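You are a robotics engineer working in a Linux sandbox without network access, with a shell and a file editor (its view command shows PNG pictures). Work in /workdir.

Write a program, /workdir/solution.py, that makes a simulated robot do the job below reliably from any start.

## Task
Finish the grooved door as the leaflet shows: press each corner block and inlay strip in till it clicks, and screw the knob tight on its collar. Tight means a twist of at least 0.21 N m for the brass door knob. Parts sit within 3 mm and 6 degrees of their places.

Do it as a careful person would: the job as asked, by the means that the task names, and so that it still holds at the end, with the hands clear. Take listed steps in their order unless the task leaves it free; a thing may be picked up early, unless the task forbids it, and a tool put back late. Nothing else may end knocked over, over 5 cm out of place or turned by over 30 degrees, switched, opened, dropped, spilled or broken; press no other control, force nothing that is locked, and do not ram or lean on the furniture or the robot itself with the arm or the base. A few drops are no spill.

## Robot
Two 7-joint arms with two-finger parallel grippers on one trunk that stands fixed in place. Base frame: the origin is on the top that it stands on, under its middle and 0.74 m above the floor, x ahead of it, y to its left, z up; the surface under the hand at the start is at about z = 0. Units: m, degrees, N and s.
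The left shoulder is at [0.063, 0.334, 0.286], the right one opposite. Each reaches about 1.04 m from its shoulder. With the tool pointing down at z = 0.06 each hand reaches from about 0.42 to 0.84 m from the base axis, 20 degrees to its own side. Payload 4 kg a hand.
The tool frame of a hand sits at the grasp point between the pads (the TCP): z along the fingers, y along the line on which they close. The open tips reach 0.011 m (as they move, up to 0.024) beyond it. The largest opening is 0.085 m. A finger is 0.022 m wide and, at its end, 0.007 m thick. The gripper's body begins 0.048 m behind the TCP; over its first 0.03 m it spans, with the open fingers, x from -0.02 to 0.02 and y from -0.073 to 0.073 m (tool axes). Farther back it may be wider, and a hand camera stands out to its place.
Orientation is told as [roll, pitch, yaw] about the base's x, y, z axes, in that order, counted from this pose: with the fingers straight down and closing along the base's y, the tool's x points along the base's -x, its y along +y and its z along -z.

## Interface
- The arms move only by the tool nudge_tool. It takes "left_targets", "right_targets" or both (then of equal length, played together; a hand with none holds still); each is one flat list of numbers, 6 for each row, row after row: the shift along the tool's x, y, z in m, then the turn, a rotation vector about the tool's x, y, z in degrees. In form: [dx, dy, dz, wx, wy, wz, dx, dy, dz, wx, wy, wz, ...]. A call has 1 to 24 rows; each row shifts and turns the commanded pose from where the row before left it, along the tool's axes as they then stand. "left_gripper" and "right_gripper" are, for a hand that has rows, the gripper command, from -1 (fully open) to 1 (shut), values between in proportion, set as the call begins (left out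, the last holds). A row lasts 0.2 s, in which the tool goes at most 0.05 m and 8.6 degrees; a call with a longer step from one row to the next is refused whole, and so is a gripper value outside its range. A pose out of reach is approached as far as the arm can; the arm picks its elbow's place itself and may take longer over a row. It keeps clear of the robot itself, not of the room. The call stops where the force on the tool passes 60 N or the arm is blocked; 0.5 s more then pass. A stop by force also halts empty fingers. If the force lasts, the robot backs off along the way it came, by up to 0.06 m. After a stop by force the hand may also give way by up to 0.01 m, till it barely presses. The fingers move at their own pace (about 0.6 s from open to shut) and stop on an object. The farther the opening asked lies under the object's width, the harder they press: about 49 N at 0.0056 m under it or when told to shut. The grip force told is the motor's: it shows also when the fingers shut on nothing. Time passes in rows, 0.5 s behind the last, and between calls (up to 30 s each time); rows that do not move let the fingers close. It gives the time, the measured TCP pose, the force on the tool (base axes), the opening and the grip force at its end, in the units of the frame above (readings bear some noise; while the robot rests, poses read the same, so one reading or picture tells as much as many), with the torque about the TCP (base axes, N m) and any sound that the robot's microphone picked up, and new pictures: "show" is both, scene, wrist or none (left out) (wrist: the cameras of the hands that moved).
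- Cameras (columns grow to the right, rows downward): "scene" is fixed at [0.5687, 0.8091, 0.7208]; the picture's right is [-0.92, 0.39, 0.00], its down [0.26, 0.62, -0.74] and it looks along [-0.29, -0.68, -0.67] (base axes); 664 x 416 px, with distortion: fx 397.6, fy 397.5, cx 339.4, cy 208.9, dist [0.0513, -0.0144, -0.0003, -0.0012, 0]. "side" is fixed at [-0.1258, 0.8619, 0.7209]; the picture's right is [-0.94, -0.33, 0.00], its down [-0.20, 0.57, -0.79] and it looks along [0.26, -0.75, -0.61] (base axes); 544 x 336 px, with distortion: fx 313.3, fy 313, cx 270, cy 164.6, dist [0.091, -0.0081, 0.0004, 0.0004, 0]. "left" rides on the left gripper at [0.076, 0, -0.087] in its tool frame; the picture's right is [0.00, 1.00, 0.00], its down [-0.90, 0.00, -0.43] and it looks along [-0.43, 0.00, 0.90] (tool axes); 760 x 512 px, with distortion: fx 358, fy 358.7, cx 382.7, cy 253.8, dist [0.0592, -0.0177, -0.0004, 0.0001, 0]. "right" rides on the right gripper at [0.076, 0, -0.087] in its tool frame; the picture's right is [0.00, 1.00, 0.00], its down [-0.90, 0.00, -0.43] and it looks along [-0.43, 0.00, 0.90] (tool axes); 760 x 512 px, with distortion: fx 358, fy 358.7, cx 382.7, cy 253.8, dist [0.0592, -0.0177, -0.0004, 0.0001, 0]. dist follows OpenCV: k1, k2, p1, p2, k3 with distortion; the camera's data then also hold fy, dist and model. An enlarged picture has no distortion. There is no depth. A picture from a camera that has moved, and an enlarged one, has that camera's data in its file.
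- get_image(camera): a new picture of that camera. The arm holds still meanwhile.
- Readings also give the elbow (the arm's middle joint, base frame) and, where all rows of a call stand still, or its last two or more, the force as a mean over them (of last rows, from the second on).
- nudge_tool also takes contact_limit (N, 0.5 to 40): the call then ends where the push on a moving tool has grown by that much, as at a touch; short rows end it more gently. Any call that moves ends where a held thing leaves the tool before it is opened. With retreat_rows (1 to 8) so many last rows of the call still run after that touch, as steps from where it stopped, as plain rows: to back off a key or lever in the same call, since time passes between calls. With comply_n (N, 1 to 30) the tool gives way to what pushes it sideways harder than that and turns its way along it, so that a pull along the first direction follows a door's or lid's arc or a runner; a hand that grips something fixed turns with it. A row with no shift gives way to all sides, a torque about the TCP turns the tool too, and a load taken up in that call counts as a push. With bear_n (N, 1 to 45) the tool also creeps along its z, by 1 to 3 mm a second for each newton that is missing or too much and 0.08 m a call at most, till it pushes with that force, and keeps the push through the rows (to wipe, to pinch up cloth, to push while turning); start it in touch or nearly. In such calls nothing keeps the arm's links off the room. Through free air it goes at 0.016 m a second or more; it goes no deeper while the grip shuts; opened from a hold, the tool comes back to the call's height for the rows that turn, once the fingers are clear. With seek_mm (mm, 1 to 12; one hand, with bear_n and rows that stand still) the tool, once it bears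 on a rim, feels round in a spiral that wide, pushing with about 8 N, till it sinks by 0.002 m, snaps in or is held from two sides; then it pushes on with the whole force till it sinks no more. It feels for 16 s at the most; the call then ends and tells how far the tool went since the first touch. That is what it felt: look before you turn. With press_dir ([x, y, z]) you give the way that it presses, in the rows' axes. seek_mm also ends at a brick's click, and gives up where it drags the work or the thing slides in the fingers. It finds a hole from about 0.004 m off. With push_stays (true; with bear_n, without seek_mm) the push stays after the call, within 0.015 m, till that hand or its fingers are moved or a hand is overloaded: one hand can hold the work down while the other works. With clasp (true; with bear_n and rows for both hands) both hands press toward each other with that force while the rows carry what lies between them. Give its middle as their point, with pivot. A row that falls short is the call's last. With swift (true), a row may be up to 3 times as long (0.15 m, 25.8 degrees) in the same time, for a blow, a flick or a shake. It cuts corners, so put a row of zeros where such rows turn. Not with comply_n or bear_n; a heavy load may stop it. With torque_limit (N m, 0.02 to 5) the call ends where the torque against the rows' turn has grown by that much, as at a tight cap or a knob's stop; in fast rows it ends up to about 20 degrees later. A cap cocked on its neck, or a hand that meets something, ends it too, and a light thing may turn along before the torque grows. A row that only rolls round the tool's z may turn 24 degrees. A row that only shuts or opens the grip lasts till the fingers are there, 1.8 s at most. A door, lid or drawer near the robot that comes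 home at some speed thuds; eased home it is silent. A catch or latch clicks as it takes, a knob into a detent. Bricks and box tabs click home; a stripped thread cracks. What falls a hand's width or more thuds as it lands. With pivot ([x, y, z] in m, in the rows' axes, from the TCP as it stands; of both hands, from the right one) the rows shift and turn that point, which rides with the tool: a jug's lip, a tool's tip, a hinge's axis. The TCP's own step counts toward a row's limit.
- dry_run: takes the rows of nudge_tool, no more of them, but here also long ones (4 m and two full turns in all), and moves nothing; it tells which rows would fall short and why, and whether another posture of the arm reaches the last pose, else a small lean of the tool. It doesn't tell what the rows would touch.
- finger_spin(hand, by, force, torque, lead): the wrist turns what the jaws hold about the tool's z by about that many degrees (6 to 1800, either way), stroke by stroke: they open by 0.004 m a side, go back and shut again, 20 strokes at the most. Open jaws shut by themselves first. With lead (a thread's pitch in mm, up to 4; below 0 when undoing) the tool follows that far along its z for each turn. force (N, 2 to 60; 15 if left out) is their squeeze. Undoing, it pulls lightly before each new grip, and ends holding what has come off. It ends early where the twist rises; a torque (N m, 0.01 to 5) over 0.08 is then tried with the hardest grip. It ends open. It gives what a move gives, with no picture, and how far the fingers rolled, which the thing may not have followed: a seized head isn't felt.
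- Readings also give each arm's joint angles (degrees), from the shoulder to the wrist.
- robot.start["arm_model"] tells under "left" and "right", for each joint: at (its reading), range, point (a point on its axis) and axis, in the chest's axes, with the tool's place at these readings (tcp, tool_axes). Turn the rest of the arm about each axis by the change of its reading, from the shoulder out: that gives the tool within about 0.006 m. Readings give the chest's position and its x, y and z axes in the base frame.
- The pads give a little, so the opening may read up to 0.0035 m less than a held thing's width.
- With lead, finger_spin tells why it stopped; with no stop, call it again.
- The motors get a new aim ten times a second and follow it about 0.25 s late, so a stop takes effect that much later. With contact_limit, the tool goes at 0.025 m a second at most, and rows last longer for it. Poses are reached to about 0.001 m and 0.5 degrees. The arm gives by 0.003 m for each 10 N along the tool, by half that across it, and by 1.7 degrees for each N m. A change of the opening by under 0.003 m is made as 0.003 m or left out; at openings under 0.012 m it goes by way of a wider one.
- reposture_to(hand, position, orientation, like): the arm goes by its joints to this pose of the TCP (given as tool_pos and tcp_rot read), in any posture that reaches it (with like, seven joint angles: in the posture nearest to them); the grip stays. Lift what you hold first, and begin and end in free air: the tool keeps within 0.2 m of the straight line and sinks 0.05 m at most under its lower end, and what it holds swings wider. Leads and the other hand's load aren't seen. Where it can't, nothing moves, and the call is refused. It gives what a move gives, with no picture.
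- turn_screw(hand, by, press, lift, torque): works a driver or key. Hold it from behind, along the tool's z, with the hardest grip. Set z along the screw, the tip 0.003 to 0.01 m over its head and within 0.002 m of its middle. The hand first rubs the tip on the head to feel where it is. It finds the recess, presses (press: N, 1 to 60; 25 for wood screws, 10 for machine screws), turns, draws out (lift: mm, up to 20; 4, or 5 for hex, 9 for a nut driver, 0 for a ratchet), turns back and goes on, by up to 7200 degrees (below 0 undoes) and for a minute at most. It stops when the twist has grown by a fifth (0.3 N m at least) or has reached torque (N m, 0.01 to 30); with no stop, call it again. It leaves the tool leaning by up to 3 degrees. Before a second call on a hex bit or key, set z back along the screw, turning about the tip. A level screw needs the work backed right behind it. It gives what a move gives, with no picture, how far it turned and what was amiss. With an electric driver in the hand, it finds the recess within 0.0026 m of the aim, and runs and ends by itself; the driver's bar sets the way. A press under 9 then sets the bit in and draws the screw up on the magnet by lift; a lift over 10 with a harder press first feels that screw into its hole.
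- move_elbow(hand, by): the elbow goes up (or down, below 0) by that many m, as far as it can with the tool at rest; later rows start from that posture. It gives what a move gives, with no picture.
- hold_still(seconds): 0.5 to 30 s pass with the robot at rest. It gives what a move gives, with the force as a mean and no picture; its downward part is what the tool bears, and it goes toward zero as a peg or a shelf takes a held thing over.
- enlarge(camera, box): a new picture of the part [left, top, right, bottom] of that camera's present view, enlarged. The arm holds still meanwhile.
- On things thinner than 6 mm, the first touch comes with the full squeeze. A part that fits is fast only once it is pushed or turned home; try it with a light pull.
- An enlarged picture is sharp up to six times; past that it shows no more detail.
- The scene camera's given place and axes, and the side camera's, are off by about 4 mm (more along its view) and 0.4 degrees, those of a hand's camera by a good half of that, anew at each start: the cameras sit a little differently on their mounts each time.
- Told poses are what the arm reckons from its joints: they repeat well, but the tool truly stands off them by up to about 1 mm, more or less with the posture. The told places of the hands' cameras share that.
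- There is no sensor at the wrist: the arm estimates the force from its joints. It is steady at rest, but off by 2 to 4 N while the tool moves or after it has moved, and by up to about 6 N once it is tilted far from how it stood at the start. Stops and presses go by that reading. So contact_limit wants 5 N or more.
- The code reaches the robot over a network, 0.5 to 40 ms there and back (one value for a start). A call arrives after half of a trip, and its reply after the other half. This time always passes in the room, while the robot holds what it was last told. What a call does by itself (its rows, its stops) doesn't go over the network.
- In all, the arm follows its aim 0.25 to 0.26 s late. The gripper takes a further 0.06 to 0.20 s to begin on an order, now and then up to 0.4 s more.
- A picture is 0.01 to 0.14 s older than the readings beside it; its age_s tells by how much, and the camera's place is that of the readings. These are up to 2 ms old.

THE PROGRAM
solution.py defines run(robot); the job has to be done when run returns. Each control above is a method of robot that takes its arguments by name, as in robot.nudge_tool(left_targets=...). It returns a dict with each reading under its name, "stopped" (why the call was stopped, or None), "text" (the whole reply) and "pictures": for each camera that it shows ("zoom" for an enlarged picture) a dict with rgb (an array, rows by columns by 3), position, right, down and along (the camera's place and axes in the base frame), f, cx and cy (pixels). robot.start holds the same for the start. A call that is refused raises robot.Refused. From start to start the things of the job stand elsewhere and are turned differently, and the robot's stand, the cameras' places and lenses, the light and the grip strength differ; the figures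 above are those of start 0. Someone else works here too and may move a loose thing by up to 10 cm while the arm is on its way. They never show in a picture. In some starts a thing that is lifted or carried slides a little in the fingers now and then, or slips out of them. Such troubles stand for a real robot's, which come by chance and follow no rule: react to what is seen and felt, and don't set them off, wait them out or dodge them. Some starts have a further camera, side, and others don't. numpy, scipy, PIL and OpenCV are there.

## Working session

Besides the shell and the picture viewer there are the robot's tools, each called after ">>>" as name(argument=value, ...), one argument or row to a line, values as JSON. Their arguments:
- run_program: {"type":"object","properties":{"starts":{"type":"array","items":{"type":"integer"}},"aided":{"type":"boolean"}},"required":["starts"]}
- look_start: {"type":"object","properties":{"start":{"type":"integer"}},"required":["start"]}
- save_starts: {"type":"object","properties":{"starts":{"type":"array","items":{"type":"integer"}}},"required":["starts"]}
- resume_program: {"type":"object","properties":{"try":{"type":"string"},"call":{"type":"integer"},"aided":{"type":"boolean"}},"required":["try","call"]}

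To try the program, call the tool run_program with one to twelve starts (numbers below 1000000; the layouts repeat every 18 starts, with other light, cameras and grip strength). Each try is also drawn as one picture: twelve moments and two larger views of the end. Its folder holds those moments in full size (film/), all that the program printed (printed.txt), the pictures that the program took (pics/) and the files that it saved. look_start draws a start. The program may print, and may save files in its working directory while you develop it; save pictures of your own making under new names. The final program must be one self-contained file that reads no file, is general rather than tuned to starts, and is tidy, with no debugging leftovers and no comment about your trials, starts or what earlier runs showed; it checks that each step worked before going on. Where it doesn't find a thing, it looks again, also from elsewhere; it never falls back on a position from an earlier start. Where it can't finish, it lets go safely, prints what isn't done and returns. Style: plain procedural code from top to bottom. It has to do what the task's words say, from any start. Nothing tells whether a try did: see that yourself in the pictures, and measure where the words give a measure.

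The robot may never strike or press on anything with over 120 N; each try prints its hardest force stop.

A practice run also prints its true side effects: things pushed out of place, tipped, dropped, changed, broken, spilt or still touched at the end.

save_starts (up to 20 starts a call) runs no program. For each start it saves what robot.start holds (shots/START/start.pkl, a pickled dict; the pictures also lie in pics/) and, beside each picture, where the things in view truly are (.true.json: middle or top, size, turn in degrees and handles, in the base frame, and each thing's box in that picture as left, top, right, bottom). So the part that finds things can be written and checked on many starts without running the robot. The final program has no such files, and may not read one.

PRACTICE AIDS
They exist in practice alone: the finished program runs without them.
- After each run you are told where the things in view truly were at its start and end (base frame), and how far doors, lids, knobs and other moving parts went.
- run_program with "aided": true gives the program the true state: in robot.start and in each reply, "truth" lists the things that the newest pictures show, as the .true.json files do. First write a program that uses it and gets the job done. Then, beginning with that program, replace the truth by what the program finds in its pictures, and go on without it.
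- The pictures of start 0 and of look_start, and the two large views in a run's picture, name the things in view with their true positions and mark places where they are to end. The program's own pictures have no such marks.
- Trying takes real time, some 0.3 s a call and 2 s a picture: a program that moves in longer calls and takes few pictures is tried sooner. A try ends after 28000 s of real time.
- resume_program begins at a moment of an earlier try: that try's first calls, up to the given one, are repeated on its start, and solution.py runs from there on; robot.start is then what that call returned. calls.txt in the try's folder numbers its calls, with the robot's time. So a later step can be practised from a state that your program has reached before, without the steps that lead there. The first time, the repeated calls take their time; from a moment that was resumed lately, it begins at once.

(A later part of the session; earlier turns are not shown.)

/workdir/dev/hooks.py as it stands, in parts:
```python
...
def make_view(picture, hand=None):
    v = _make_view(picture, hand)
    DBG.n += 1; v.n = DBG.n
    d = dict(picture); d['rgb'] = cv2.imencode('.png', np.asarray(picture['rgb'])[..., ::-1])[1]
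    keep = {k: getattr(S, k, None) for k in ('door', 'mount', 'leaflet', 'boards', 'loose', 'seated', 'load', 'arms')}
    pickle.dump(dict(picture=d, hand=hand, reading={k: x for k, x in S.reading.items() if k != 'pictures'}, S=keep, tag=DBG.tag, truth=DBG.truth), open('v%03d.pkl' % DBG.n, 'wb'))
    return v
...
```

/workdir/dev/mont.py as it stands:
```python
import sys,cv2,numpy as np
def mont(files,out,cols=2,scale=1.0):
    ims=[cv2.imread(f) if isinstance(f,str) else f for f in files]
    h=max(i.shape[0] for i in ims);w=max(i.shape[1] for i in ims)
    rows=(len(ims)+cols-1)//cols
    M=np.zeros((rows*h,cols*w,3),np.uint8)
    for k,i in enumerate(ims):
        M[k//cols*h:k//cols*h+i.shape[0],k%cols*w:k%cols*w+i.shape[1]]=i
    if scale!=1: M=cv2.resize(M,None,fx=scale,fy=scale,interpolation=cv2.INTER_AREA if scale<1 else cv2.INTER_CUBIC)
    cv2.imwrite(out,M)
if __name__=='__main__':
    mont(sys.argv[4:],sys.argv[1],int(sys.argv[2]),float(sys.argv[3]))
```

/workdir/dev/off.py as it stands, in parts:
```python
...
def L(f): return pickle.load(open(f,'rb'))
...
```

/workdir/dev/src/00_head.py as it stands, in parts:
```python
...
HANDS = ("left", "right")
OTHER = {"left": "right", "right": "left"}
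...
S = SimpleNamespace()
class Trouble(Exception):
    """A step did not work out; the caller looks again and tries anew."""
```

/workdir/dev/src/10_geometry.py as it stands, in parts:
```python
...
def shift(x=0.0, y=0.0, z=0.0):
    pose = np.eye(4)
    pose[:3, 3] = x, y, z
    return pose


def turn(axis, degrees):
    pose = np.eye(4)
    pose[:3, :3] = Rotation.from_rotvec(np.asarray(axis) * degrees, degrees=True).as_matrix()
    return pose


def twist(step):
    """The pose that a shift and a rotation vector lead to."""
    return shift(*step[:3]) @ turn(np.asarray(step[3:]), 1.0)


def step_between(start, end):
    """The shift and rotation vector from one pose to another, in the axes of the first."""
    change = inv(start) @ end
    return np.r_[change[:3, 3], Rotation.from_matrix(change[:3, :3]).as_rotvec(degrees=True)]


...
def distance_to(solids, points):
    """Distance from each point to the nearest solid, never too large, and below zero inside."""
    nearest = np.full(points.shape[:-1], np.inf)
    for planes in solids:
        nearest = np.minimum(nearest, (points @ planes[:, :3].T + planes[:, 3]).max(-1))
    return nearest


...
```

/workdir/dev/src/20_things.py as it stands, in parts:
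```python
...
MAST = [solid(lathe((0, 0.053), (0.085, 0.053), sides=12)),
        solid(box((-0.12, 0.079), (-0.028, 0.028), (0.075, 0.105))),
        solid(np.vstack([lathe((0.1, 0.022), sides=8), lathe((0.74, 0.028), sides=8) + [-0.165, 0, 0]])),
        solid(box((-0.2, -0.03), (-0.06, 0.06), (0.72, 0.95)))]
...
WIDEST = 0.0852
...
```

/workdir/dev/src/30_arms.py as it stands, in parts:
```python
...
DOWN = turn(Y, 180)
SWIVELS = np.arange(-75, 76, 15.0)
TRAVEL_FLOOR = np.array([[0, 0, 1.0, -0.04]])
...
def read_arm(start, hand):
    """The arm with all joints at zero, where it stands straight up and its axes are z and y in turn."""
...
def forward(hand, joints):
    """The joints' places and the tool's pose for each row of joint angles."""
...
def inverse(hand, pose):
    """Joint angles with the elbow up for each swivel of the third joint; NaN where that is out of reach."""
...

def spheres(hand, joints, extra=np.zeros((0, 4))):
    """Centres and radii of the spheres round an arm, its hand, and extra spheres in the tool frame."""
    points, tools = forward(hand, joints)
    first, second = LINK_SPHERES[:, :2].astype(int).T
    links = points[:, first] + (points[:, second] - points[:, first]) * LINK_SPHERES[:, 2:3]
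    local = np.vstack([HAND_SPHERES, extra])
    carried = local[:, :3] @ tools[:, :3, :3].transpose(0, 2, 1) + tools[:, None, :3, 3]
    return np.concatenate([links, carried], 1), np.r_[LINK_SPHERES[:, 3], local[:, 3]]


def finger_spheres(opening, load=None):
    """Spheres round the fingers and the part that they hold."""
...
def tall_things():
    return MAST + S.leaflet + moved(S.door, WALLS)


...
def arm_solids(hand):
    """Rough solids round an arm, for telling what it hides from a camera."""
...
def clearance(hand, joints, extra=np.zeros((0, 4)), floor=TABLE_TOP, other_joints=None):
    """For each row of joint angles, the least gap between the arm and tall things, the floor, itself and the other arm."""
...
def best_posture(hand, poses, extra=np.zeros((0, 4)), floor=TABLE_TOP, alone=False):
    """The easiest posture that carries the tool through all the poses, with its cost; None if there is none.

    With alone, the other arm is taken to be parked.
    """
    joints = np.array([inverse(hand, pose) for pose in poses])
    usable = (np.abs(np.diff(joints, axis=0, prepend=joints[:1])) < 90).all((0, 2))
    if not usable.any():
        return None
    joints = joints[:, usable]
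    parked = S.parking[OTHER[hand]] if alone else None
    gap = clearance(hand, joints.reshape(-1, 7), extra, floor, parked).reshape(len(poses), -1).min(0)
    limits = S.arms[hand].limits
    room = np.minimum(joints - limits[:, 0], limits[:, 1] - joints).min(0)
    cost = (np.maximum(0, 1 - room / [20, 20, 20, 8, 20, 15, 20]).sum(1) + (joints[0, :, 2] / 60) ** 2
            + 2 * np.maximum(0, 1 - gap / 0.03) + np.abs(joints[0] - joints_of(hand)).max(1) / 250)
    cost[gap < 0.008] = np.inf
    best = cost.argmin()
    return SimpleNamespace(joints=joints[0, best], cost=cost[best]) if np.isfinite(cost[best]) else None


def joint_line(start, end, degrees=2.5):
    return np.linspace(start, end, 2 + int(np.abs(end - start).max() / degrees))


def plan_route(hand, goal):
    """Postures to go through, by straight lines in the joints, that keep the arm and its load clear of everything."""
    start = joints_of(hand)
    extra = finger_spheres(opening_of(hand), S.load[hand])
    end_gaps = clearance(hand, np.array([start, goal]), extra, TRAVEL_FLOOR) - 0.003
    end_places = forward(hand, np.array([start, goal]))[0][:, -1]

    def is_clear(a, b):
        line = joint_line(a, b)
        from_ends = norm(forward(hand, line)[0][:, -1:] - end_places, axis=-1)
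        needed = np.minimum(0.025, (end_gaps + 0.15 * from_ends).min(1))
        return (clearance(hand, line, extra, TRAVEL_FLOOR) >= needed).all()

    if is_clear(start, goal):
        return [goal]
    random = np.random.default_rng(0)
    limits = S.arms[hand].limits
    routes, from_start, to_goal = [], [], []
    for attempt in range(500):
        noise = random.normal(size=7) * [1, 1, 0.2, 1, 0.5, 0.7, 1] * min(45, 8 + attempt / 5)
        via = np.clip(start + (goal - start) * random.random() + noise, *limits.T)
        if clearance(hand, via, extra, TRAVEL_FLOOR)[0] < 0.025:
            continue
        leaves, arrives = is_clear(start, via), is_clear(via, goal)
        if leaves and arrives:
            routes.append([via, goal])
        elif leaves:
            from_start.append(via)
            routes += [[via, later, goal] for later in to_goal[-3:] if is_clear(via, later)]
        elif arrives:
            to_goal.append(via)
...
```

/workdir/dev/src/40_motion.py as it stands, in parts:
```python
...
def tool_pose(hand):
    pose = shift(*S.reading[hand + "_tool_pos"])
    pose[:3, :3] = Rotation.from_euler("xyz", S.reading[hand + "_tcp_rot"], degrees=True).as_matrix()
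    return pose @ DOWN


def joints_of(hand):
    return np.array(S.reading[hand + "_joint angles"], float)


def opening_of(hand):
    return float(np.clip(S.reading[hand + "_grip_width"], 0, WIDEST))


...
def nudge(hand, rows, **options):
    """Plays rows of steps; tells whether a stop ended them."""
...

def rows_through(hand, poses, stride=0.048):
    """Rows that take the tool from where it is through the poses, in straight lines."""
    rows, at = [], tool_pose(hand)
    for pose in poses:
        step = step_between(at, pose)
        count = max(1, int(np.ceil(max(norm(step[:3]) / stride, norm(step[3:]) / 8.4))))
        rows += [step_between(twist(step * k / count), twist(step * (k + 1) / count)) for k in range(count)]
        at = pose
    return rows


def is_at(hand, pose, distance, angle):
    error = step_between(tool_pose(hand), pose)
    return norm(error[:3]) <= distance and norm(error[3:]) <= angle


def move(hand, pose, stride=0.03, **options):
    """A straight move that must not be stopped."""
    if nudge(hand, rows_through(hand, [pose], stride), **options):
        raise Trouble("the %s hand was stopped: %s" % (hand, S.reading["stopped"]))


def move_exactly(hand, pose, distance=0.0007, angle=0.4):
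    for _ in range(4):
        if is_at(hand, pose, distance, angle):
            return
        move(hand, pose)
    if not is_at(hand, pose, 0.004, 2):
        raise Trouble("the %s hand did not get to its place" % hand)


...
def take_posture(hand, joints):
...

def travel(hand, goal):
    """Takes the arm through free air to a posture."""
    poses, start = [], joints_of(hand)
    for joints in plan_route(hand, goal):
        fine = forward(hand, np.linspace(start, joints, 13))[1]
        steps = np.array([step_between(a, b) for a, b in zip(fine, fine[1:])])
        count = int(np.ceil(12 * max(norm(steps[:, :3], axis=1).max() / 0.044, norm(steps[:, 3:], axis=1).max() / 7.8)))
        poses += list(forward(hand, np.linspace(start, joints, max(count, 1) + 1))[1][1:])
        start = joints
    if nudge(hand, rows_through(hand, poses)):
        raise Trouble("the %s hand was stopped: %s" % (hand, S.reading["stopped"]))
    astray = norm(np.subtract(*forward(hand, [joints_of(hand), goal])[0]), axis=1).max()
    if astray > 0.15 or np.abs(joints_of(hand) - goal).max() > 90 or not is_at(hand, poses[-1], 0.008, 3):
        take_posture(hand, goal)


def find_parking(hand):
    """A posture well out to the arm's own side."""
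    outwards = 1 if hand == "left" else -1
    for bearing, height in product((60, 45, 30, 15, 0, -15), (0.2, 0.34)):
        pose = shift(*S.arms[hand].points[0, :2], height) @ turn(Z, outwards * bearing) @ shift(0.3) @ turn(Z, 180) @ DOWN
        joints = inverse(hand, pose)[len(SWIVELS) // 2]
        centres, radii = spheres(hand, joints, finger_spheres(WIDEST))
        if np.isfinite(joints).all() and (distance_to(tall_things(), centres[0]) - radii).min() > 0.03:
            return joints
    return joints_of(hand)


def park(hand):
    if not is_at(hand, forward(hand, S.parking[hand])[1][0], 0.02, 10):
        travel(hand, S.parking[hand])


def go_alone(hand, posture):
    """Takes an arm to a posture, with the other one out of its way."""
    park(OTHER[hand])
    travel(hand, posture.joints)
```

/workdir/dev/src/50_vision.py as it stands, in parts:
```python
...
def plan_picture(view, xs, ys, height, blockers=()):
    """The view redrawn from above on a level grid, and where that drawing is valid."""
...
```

```bash
cd /workdir; cut -c1-420 runs/009_start18/log.txt | head -20; cat >> dev/off.py <<'E'
def calls(d):
    out=[]
    with open(d+'/calls.pkl','rb') as f:
        while True:
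            try: out.append(pickle.load(f))
            except EOFError: return out
E
cat > dev/t.py <<'E'
exec(open('/workdir/dev/off.py').read())
start=L('/workdir/shots/0/start.pkl'); S.arms={h:read_arm(start,h) for h in HANDS}
def jac(h,q):
    arm=S.arms[h]; ang=np.radians(q)*arm.signs; R=np.eye(3); p=arm.points[0].copy(); P=[];A=[]
    for j in range(7):
        ax=Y if j%2 else Z; P.append(p.copy()); A.append(R@ax*arm.signs[j])
        R=R@Rotation.from_rotvec(ax*ang[j]).as_matrix(); p=p+R@(arm.points[j+1]-arm.points[j])
    T=np.eye(4);T[:3,:3]=R@arm.tool;T[:3,3]=p
    return np.vstack([np.cross(A,p-np.array(P)).T,np.array(A).T]),T
def sim(h,q,rows,W=np.ones(7)):
    q=q.copy(); J,T=jac(h,q); G=T
    for r in rows:
        for k in (0.5,1):
            g=G@twist(r*k)
            for it in range(2):
                J,T=jac(h,q); e=np.r_[g[:3,3]-T[:3,3],Rotation.from_matrix(g[:3,:3]@T[:3,:3].T).as_rotvec()]
                q+=np.degrees(W*(J.T@np.linalg.solve((J*W)@J.T+1e-6*np.eye(6),e)))
        G=g
    return q
data=[]
for d in ('runs/009_start18','runs/009_start21'):
    C=[c for c in calls('/workdir/'+d) if c[0]!='dry_run']
    for a,b in zip(C,C[1:]):
        if b[0]=='nudge_tool' and 'left_targets' in b[1]:
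            q0=np.array(a[2]['left_joint angles']);q1=np.array(b[2]['left_joint angles']);rows=np.array(b[1]['left_targets']).reshape(-1,6)
            q=sim('left',q0,rows); data.append((q0,rows,q1))
            print(len(rows),round(b[2]['t']-a[2]['t'],1),q0.round(),q1.round(),(q1-q).round())
pickle.dump(data,open('/tmp/null.pkl','wb'))
E
python3 dev/t.py
```

```text
[10 #4] {'stopped': None, 'text': 'every row is in reach', 'every row is in reach': '', 'truth': [{'name': 'knob collar', 'centre': [0.092, -0.224, 0.004], 'size': [0.034, 0.034, 0.008], 'yaw': -107.0, 'tilt': 0, 'foot_top_z': [0.0, 0.008]}, {'name': 'corner block', 'centre': [0.125, -0.425, 0.008], 'size': [0.024, 0.024, 0.016], 'yaw': 88.0, 'tilt': 0, 'foot_top_z': [0.0, 0.016]}, {'name': 'corner block', 'centre': 
[42 #14] reposture left [ 69.   24.6 104.1 129.4 -14.1  27.8 -88.6] -> [ -11.    1.    0.  128.   45.   37. -152.]
12 3.0 [ 34.  23. -21.  72.   8.  87. 126.] [ 59.  35.  -8. 112.  -5.  64.  48.] [-0.  0. -0.  0.  0.  0. -0.]
6 1.7 [ 59.  35.  -8. 112.  -5.  64.  48.] [ 58.  15. -11. 115.   9.  51.  60.] [-1. -0. -1. -0.  0.  0. -0.]
6 1.9 [ 58.  15. -11. 115.   9.  51.  60.] [43. 10. -1. 92. -6. 85. 52.] [-1. -0. -1.  0.  0. -0. -0.]
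15 3.6 [43. 10. -1. 92. -6. 85. 52.] [ 30.  19.  -9. 104.  23.  39. 142.] [ 1.  0.  1.  0. -0. -0.  1.]
22 5.0 [ 30.  19.  -9. 104.  23.  39. 142.] [ 78.  14.  14. 106.   0.  62. -31.] [ 1.  0.  1. -0. -0.  0. -0.]
5 1.6 [ 78.  14.  14. 106.   0.  62. -31.] [ 78.  14.  14. 106.   0.  62. -31.] [0. 0. 0. 0. 0. 0. 0.]
17 3.9 [ 78.  14.  14. 106.   0.  62. -31.] [ 42.  -2.  14. 122.   2.  28. 121.] [-3.  0. -3. -0. -1.  0.  1.]
6 1.7 [ 42.  -2.  14. 122.   2.  28. 121.] [ 45.   8.  22. 120.  14.  45.  77.] [ 3.  0.  3.  0. -0. -0.  0.]
22 4.9 [ 45.   8.  22. 120.  14.  45.  77.] [ 62.  50.  46.  57. -30. 106. -77.] [-0.  0.  0. -0. -0.  0. -0.]
19 4.4 [ 62.  50.  46.  57. -30. 106. -77.] [ 35.  18.  88. 120.  -0.  76. -71.] [-1.  0.  0.  0. -0. -0.  1.]
10 2.5 [ 35.  18.  88. 120.  -0.  76. -71.] [ 69.  25. 104. 129. -14.  28. -89.] [-0.  1. -0. -0. -1.  0.  1.]
5 1.6 [  -4.    1.    7.  128.   44.   37. -151.] [  -4.    1.    7.  128.   44.   37. -151.] [0. 0. 0. 0. 0. 0. 0.]
18 4.1 [  -4.    1.    7.  128.   44.   37. -151.] [-24.  13.   6. 104. -15.  97. -34.] [ 1. -0.  1.  0.  0. -0.  0.]
8 2.1 [-24.  13.   6. 104. -15.  97. -34.] [-42.  31.  21. 106.  -2.  61. -26.] [ 0.  0.  1. -0. -0.  0.  1.]
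18 4.9 [-42.  31.  21. 106.  -2.  61. -26.] [  10.  -15.  -32.  115.  -19.   85. -152.] [-2.  0. -2. -0. -0. -0.  0.]
8 3.1 [  10.  -15.  -32.  115.  -19.   85. -152.] [  53.    8.  -32.  119.   19.   48. -176.] [18. -4. 22.  0. -7. -2.  7.]
12 3.7 [  53.    8.  -32.  119.   19.   48. -176.] [-13.  14.  -8. 117.   4.  45. -85.] [ 0.  0.  0.  0. -0. -1.  0.]
5 2.3 [-13.  14.  -8. 117.   4.  45. -85.] [-13.  14.  -8. 117.   4.  45. -85.] [-0.  0.  0. -0. -0.  0.  0.]
9 2.3 [-13.  14.  -8. 117.   4.  45. -85.] [  30.   30.   10.   94.    2.   60. -171.] [ 2.  0.  4. -0. -2.  0.  2.]
24 5.3 [  30.   30.   10.   94.    2.   60. -171.] [-21.  29. -43.  91.   6.  66.   9.] [-0.  0.  0. -0. -0.  0.  1.]
6 1.7 [-21.  29. -43.  91.   6.  66.   9.] [-32.  32. -58.  90.   9.  67.  52.] [ 1. -1.  1. -0. -1.  0.  0.]
24 5.4 [-32.  32. -58.  90.   9.  67.  52.] [-23.  22.   1. 101.   3.  62. -83.] [ 1.  0.  1. -0. -1.  0.  0.]
2 0.9 [-23.  22.   1. 101.   3.  62. -83.] [-22.  22.   5. 102.   3.  61. -94.] [ 0. -0.  0.  0.  0. -0.  0.]
4 1.3 [-22.  22.   5. 102.   3.  61. -94.] [-30.  14.  -2.  88.  -0.  82. -67.] [-2. -0. -2.  0.  0. -0. -0.]
8 2.2 [-30.  14.  -2.  88.  -0.  82. -67.] [  1.  19. -15.  93.   7.  67. -81.] [ 2.  0.  2.  0. -0.  0.  0.]
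5 1.5 [  1.  18. -15.  94.   6.  67. -81.] [  1.  18. -15.  94.   6.  67. -81.] [0. 0. 0. 0. 0. 0. 0.]
15 3.6 [  1.  18. -15.  94.   6.  67. -81.] [-38.  22. -38. 135. -18.  -0.  -0.] [-1.  0. -0. -0.  3.  0. -2.]
14 3.3 [-38.  22. -38. 135. -18.  -0.  -0.] [-72.  34. -54.  95.  22.  64.  89.] [-1. -0. -1.  0.  0. -0. -0.]
24 5.3 [ 16.  37. -26.  62.  15.  84. 141.] [ 20.  19.   2. 106. -20.  52.  10.] [-1. -0. -2.  0.  1. -0. -1.]
8 2.1 [ 20.  19.   2. 106. -20.  52.  10.] [ 22.  13.  12. 120. -31.  42. -33.] [-1.  0. -1.  0.  0. -0. -0.]
24 5.5 [ 22.  13.  12. 120. -31.  42. -33.] [ 26.  23. -23. 103.  -2.  65.  87.] [ 2. -0.  3. -0. -1.  0.  1.]
11 2.7 [ 26.  23. -23. 103.  -2.  65.  87.] [ 26.  29. -42.  95.  14.  77. 141.] [-1.  0. -1.  0.  1.  0. -0.]
24 5.4 [ 26.  29. -42.  95.  14.  77. 141.] [ -6.  11.  12. 100.   8.  66.  41.] [-0. -0.  0.  0. -0. -0.  0.]
7 2.0 [ -6.  11.  12. 100.   8.  66.  41.] [-15.   6.  25. 102.   9.  64.  10.] [-0. -0. -0.  0.  0.  0. -0.]
14 3.3 [-15.   6.  25. 102.   9.  64.  10.] [-13.   9.   7. 118.   5.  66.  96.] [-0.  0. -1. -0.  0.  0.  0.]
24 5.4 [-13.   9.   7. 118.   5.  66.  96.] [  5.  -9. -13. 134. -40.  51. -84.] [-0.  0. -0.  0. -0. -1. -0.]
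7 1.9 [  5.  -9. -13. 134. -40.  51. -84.] [   5.  -14.  -22.  138.  -54.   49. -136.] [ 2.  0.  1. -0.  1. -0. -1.]
5 1.5 [   5.  -14.  -22.  138.  -54.   49. -135.] [   5.  -14.  -22.  138.  -54.   49. -135.] [0. 0. 0. 0. 0. 0. 0.]
24 5.4 [   5.  -14.  -22.  138.  -54.   49. -135.] [ 20. -17.  21. 119.   0.  76.  20.] [ 0. -0.  1.  0. -0. -0.  0.]
2 0.9 [ 20. -17.  21. 119.   0.  76.  20.] [ 21. -17.  24. 118.   5.  79.  33.] [-0. -0. -0.  0. -0. -0. -0.]
6 1.7 [ 21. -17.  24. 118.   5.  79.  33.] [  7.  -2.  34. 125.   6.  56.  16.] [-1.  0. -1. -0. -0.  0.  0.]
16 3.8 [  7.  -2.  34. 125.   6.  56.  16.] [50. 28. -2. 89.  8. 62. 24.] [-0.  0. -1. -0.  1.  0. -1.]
15 3.5 [50. 28. -2. 89.  8. 62. 24.] [ -6.  -2.  22. 118. -17.  26.  47.] [-1.  0. -0. -0. -1.  0.  1.]
22 5.0 [ -6.  -2.  22. 118. -17.  26.  47.] [-39.  -9.  25. 123.   2.  65. -92.] [-0. -0. -0.  0. -0.  0.  0.]
5 1.5 [-39.  -9.  25. 123.   2.  65. -92.] [-39.  -9.  25. 123.   2.  65. -92.] [0. 0. 0. 0. 0. 0. 0.]
8 2.1 [-39.  -9.  25. 123.   2.  65. -92.] [-31. -12.  48. 140.   1.  48. -26.] [ 3. -1.  2.  0.  1. -0. -2.]
24 5.4 [-31. -12.  48. 140.   1.  48. -26.] [  5.  17.   7. 115.  14.  54.  73.] [-2.  0. -2. -0.  0.  1. -0.]
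19 4.3 [  5.  17.   7. 115.  14.  54.  73.] [ 24.  36. -35.  95.  23.  57. 150.] [ 1. -0.  1. -0. -1. -0.  0.]
24 5.5 [ 24.  36. -35.  95.  23.  57. 150.] [28. 32. 20. 84.  2. 70. 20.] [-0. -0.  0.  0. -0. -0.  0.]
24 5.3 [28. 32. 20. 84.  2. 70. 20.] [  22.   40.   73.   72.  -18.   90. -112.] [ 1. -0.  0.  0.  0. -0. -0.]
1 0.7 [  22.   40.   73.   72.  -18.   90. -112.] [  21.   40.   75.   71.  -19.   91. -117.] [-0. -0. -0. -0. -0.  0.  0.]
24 5.3 [  21.   40.   75.   71.  -19.   91. -117.] [ 61.  37.  33.  99.  19.  67. -39.] [-0. -0. -1. -0.  0.  0. -0.]
8 2.1 [ 61.  37.  33.  99.  19.  67. -39.] [ 75.  33.  18. 108.  33.  57. -14.] [ 0.  0.  0. -0. -0. -0.  0.]
16 4.5 [ 75.  33.  18. 108.  33.  57. -14.] [-45.  29. -20. 115. -24.  42. 135.] [ 0.  0. -0. -0.  0.  0. -0.]
5 2.3 [-45.  29. -20. 115. -24.  42. 135.] [-45.  29. -20. 115. -24.  42. 135.] [-0.  0.  0.  0.  0.  0.  0.]
24 5.3 [-45.  29. -20. 115. -24.  42. 135.] [  4.  16.  23. 119. -14.  68. -52.] [-1. -0. -1. -0.  0. -0. -1.]
11 2.7 [  4.  16.  23. 119. -14.  68. -52.] [  22.   11.   36.  120.   -5.   79. -143.] [-0. -0. -1. -0. -0.  0. -0.]
9 3.1 [  22.   11.   36.  120.   -5.   79. -143.] [  41.   23.   15.  106.  -14.   62. -116.] [ 2. -0.  2.  1. -1. -0.  1.]
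12 3.1 [  41.   23.   15.  106.  -14.   62. -116.] [ 15.  22.  18. 133.  34.  45. -47.] [ 0. -0.  0. -0.  0.  0.  0.]
16 4.5 [ 15.  22.  18. 133.  34.  45. -47.] [ -8.  28. -12.  95.   2.  92.  58.] [ 0.  0. -0. -0.  0.  0. -0.]
6 1.7 [ -8.  28. -12.  95.   2.  92.  58.] [-37. -18.   4. 137.  -4.  58. 116.] [ 1. -1.  1.  1. -0. -1. -0.]
5 1.6 [-37. -18.   4. 137.  -3.  59. 116.] [-37. -18.   4. 137.  -3.  59. 116.] [0. 0. 0. 0. 0. 0. 0.]
12 3.6 [-37. -18.   4. 137.  -3.  59. 116.] [-47.  26.  17. 116.  14.  56.  49.] [ 1.  0.  1. -0. -1.  0.  1.]
21 4.9 [-47.  26.  17. 116.  14.  56.  49.] [ 12.  29. -47. 102.  10.  57.  89.] [ 0. -0. -0.  0.  0.  0. -0.]
```

```bash
cd /workdir
python3 - <<'E'
p='dev/src/30_arms.py'; s=open(p).read()
s=s.replace('''def spheres(hand, joints, extra''','''def follow(hand, joints, poses):
    """The postures that the arm takes when its tool is led through close poses: it turns its joints as little as it can."""
    postures = []
    for pose in poses:
        for share in (0.5, 1.0):
            tools = forward(hand, joints + np.eye(8, 7, -1) * 0.01)[1]
            changes = inv(tools[0]) @ tools[1:]
            jacobian = np.c_[changes[:, :3, 3], np.degrees(changes[:, [2, 0, 1], [1, 2, 0]])].T / 0.01
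            joints = joints + share * np.linalg.pinv(jacobian) @ step_between(tools[0], pose)
        postures.append(joints)
    return np.array(postures)


def poses_through(start, poses, stride=0.048):
    """Poses a row apart that lead from the start through the given ones in straight lines."""
    result = []
    for pose in poses:
        step = step_between(start, pose)
        count = max(1, int(np.ceil(max(norm(step[:3]) / stride, norm(step[3:]) / 8.4))))
        result += [start @ twist(step * (k + 1) / count) for k in range(count)]
        start = pose
    return result


def spheres(hand, joints, extra''')
s=s.replace('''    return SimpleNamespace(joints=joints[0, best], cost=cost[best]) if np.isfinite(cost[best]) else None
''','''    if np.isfinite(cost[best]):
        return SimpleNamespace(hand=hand, joints=joints[0, best], cost=cost[best], poses=poses, gap=gap[best])
''')
old=s[s.index('def plan_route'):s.index('    if is_clear(start, goal):')]
new='''def passage_check(hand, goal):
    """A test whether postures on the way to the goal leave enough room; less will do close to a narrow start or goal."""
    extra = finger_spheres(opening_of(hand), S.load[hand])
    ends = np.array([joints_of(hand), goal])
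    end_gaps = clearance(hand, ends, extra, TRAVEL_FLOOR) - 0.003
    end_places = forward(hand, ends)[0][:, -1]

    def leaves_room(postures):
        from_ends = norm(forward(hand, postures)[0][:, -1:] - end_places, axis=-1)
        needed = np.minimum(0.025, (end_gaps + 0.15 * from_ends).min(1))
        return (clearance(hand, postures, extra, TRAVEL_FLOOR) >= needed).all()

    return leaves_room


def plan_route(hand, goal):
    """Postures to go through, by straight lines in the joints, that keep the arm and its load clear of everything."""
    start, leaves_room = joints_of(hand), passage_check(hand, goal)

    def is_clear(a, b):
        return leaves_room(joint_line(a, b))

'''
s=s.replace(old,new)
s=s.replace('''        if clearance(hand, via, extra, TRAVEL_FLOOR)[0] < 0.025:
''','''        if not leaves_room(via):
''')
open(p,'w').write(s)

p='dev/src/40_motion.py'; s=open(p).read()
old=s[s.index('def rows_through'):s.index('def is_at')]
new='''def rows_through(hand, poses, stride=0.048):
    """Rows that take the tool from where it is through the poses, in straight lines."""
    poses = [tool_pose(hand)] + poses_through(tool_pose(hand), poses, stride)
    return [step_between(a, b) for a, b in zip(poses, poses[1:])]


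'''
s=s.replace(old,new)
old=s[s.index('def travel'):s.index('def find_parking')]
new='''def travel(posture):
    """Takes an arm through free air to a posture: by rows where they lead it well, else by its joints."""
    hand = posture.hand
    route = [joints_of(hand)] + plan_route(hand, posture.joints)
    poses = []
    for start, end in zip(route, route[1:]):
        fine = forward(hand, np.linspace(start, end, 13))[1]
        steps = np.array([step_between(a, b) for a, b in zip(fine, fine[1:])])
        count = int(np.ceil(12 * max(norm(steps[:, :3], axis=1).max() / 0.044, norm(steps[:, 3:], axis=1).max() / 7.8)))
        poses += list(forward(hand, np.linspace(start, end, max(count, 1) + 1))[1][1:])
    postures = follow(hand, route[0], poses + poses_through(poses[-1], posture.poses))
    way, work = postures[:len(poses)], postures[len(poses):]
    low, high = S.arms[hand].limits.T
    if ((postures > np.minimum(low, route[0] - 1)) & (postures < np.maximum(high, route[0] + 1))).all() \\
            and np.abs(way[-1] - posture.joints).max() < 60 and passage_check(hand, posture.joints)(way) \\
            and clearance(hand, work).min() > min(posture.gap, 0.02) - 0.003:
        move_through(hand, poses)
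    else:
        for start, end in zip(route, route[1:]):
            for joints in joint_line(start, end, 90)[1:]:
                take_posture(hand, joints)
    move_exactly(hand, posture.poses[0], 0.004, 2)


'''
s=s.replace(old,new)
old=s[s.index('def move(hand'):s.index('def move_exactly')]
new='''def move_through(hand, poses, stride=0.048, **options):
    """Straight moves that must not be stopped."""
    if nudge(hand, rows_through(hand, poses, stride), **options):
        raise Trouble("the %s hand was stopped: %s" % (hand, S.reading["stopped"]))


def move(hand, pose, stride=0.03, **options):
    move_through(hand, [pose], stride, **options)


'''
s=s.replace(old,new)
old=s[s.index('def find_parking'):]
new='''def find_parking(hand):
    """A posture well out to the arm's own side."""
    outwards = 1 if hand == "left" else -1
    for bearing, height in product((60, 45, 30, 15, 0, -15), (0.2, 0.34)):
        pose = shift(*S.arms[hand].points[0, :2], height) @ turn(Z, outwards * bearing) @ shift(0.3) @ turn(Z, 180) @ DOWN
        joints = inverse(hand, pose)[len(SWIVELS) // 2]
        centres, radii = spheres(hand, joints, finger_spheres(WIDEST))
        if np.isfinite(joints).all() and (distance_to(tall_things(), centres[0]) - radii).min() > 0.03:
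            return SimpleNamespace(hand=hand, joints=joints, poses=[pose], gap=0.03)
    return SimpleNamespace(hand=hand, joints=joints_of(hand), poses=[tool_pose(hand)], gap=0.0)


def park(hand):
    if not is_at(hand, S.parking[hand].poses[0], 0.02, 10):
        travel(S.parking[hand])


def go_alone(posture):
    """Takes an arm to a posture, with the other one out of its way."""
    park(OTHER[posture.hand])
    travel(posture)

'''
s=s.replace(old,new)
open(p,'w').write(s)
p='dev/src/30_arms.py'; s=open(p).read()
s=s.replace("parked = S.parking[OTHER[hand]] if alone else None","parked = S.parking[OTHER[hand]].joints if alone else None")
open(p,'w').write(s)
E
cat >> dev/off.py <<'E'
def V(f):
    """view from a saved v*.pkl; sets S.reading/S.mount"""
    d=L(f); p=dict(d['picture']); p['rgb']=cv2.imdecode(p['rgb'],1)[...,::-1]
    S.reading=d['reading']
    for k,x in d['S'].items():
        if x is not None: setattr(S,k,x)
    v=make_view(p,d['hand']); v.tag=d['tag']; v.truth=d['truth']; v.reading=d['reading']; v.file=f
    if d['hand']: v.blockers+=arm_solids(d['hand'])[:2]+arm_solids(OTHER[d['hand']])[:4]+MAST
    return v
def views(d,tag=None):
    out=[]
    for f in sorted(glob.glob(d+'/v*.pkl')):
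        t=L(f)['tag']; t=t if isinstance(t,str) else t[0]
        if tag is None or t==tag: out.append(V(f))
    return out
SURVEYS=sorted(glob.glob('/workdir/runs/00[678]_start*'),key=lambda d:int(d.split('start')[-1]))
E
cat > dev/t.py <<'E'
exec(open('/workdir/dev/off.py').read())
ims=[]
for d in SURVEYS[:9]:
    vs=views(d,'survey')
    xs=S.door[0,3]+np.arange(0.42,-0.38,-0.002); ys=S.door[1,3]+np.arange(-0.625,0.625,0.002)
    best=np.full((len(ys),len(xs)),9.); M=np.zeros((len(ys),len(xs),3))
    for v in vs:
        im,ok=plan_picture(v,xs,ys,0.01,S.leaflet)
        dist=np.hypot(xs[None]-v.eye[0],ys[:,None]-v.eye[1]); dist[~ok]=9
        M[dist<best]=im[dist<best]; best=np.minimum(best,dist)
    ims.append(np.ascontiguousarray(M.transpose(1,0,2)[:,::-1,::-1]).astype(np.uint8))
mont(ims,'/workdir/dev/m.png',3,1)
E
time python3 dev/t.py
```

```text
real	0m9.467s
user	0m16.990s
sys	0m0.375s
```

View /workdir/dev/m.png

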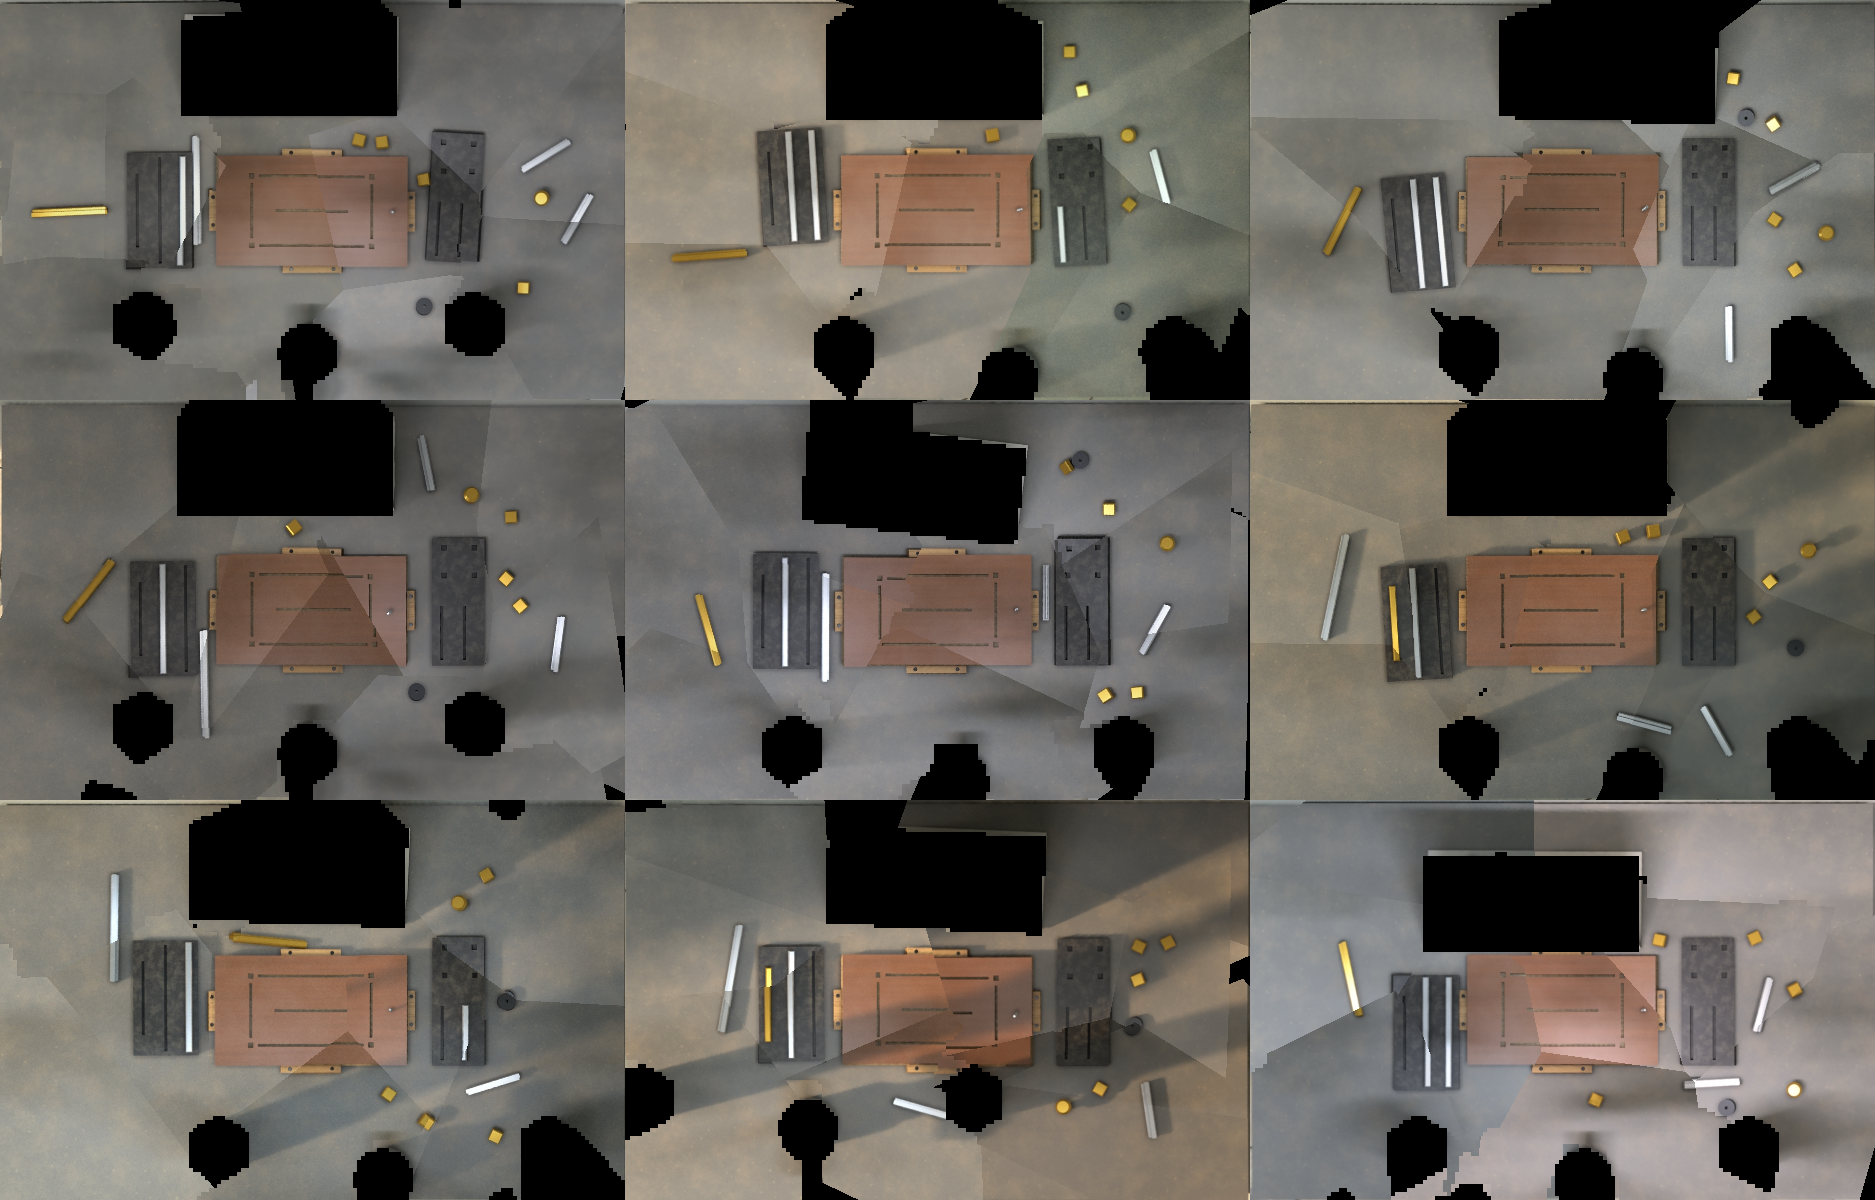

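```bash
cd /workdir; python3 dev/mont.py dev/m.png 4 0.6 $(for s in 25 26 29 35; do for c in scene side left right; do f=$(ls runs/00[78]_start$s/pics/000_$c.png 2>/dev/null); echo ${f:-runs/007_start25/pics/000_scene.png}; done; done); for d in runs/00[678]*; do ls $d/pics | grep 000_.*png | tr '\n' ' '; echo; done | sort | uniq -c; ls runs/007_start25/pics | head -3; cat runs/007_start25/pics/000_scene.json
```

```text
     18 000_left.png 000_right.png 000_scene.png 000_side.png 
000_left.json
000_left.png
000_right.json
{"position": [0.5196, -0.7698, 0.9512], "right": [0.7491, 0.6624, 0.0], "down": [0.5695, -0.644, -0.5108], "along": [-0.3384, 0.3827, -0.8597], "f": 367.9, "cx": 339.4, "cy": 208.9, "fy": 367.9, "dist": [0.0513, -0.0144, -0.0003, -0.0012, 0], "model": "radial", "age_s": 0.036}
```

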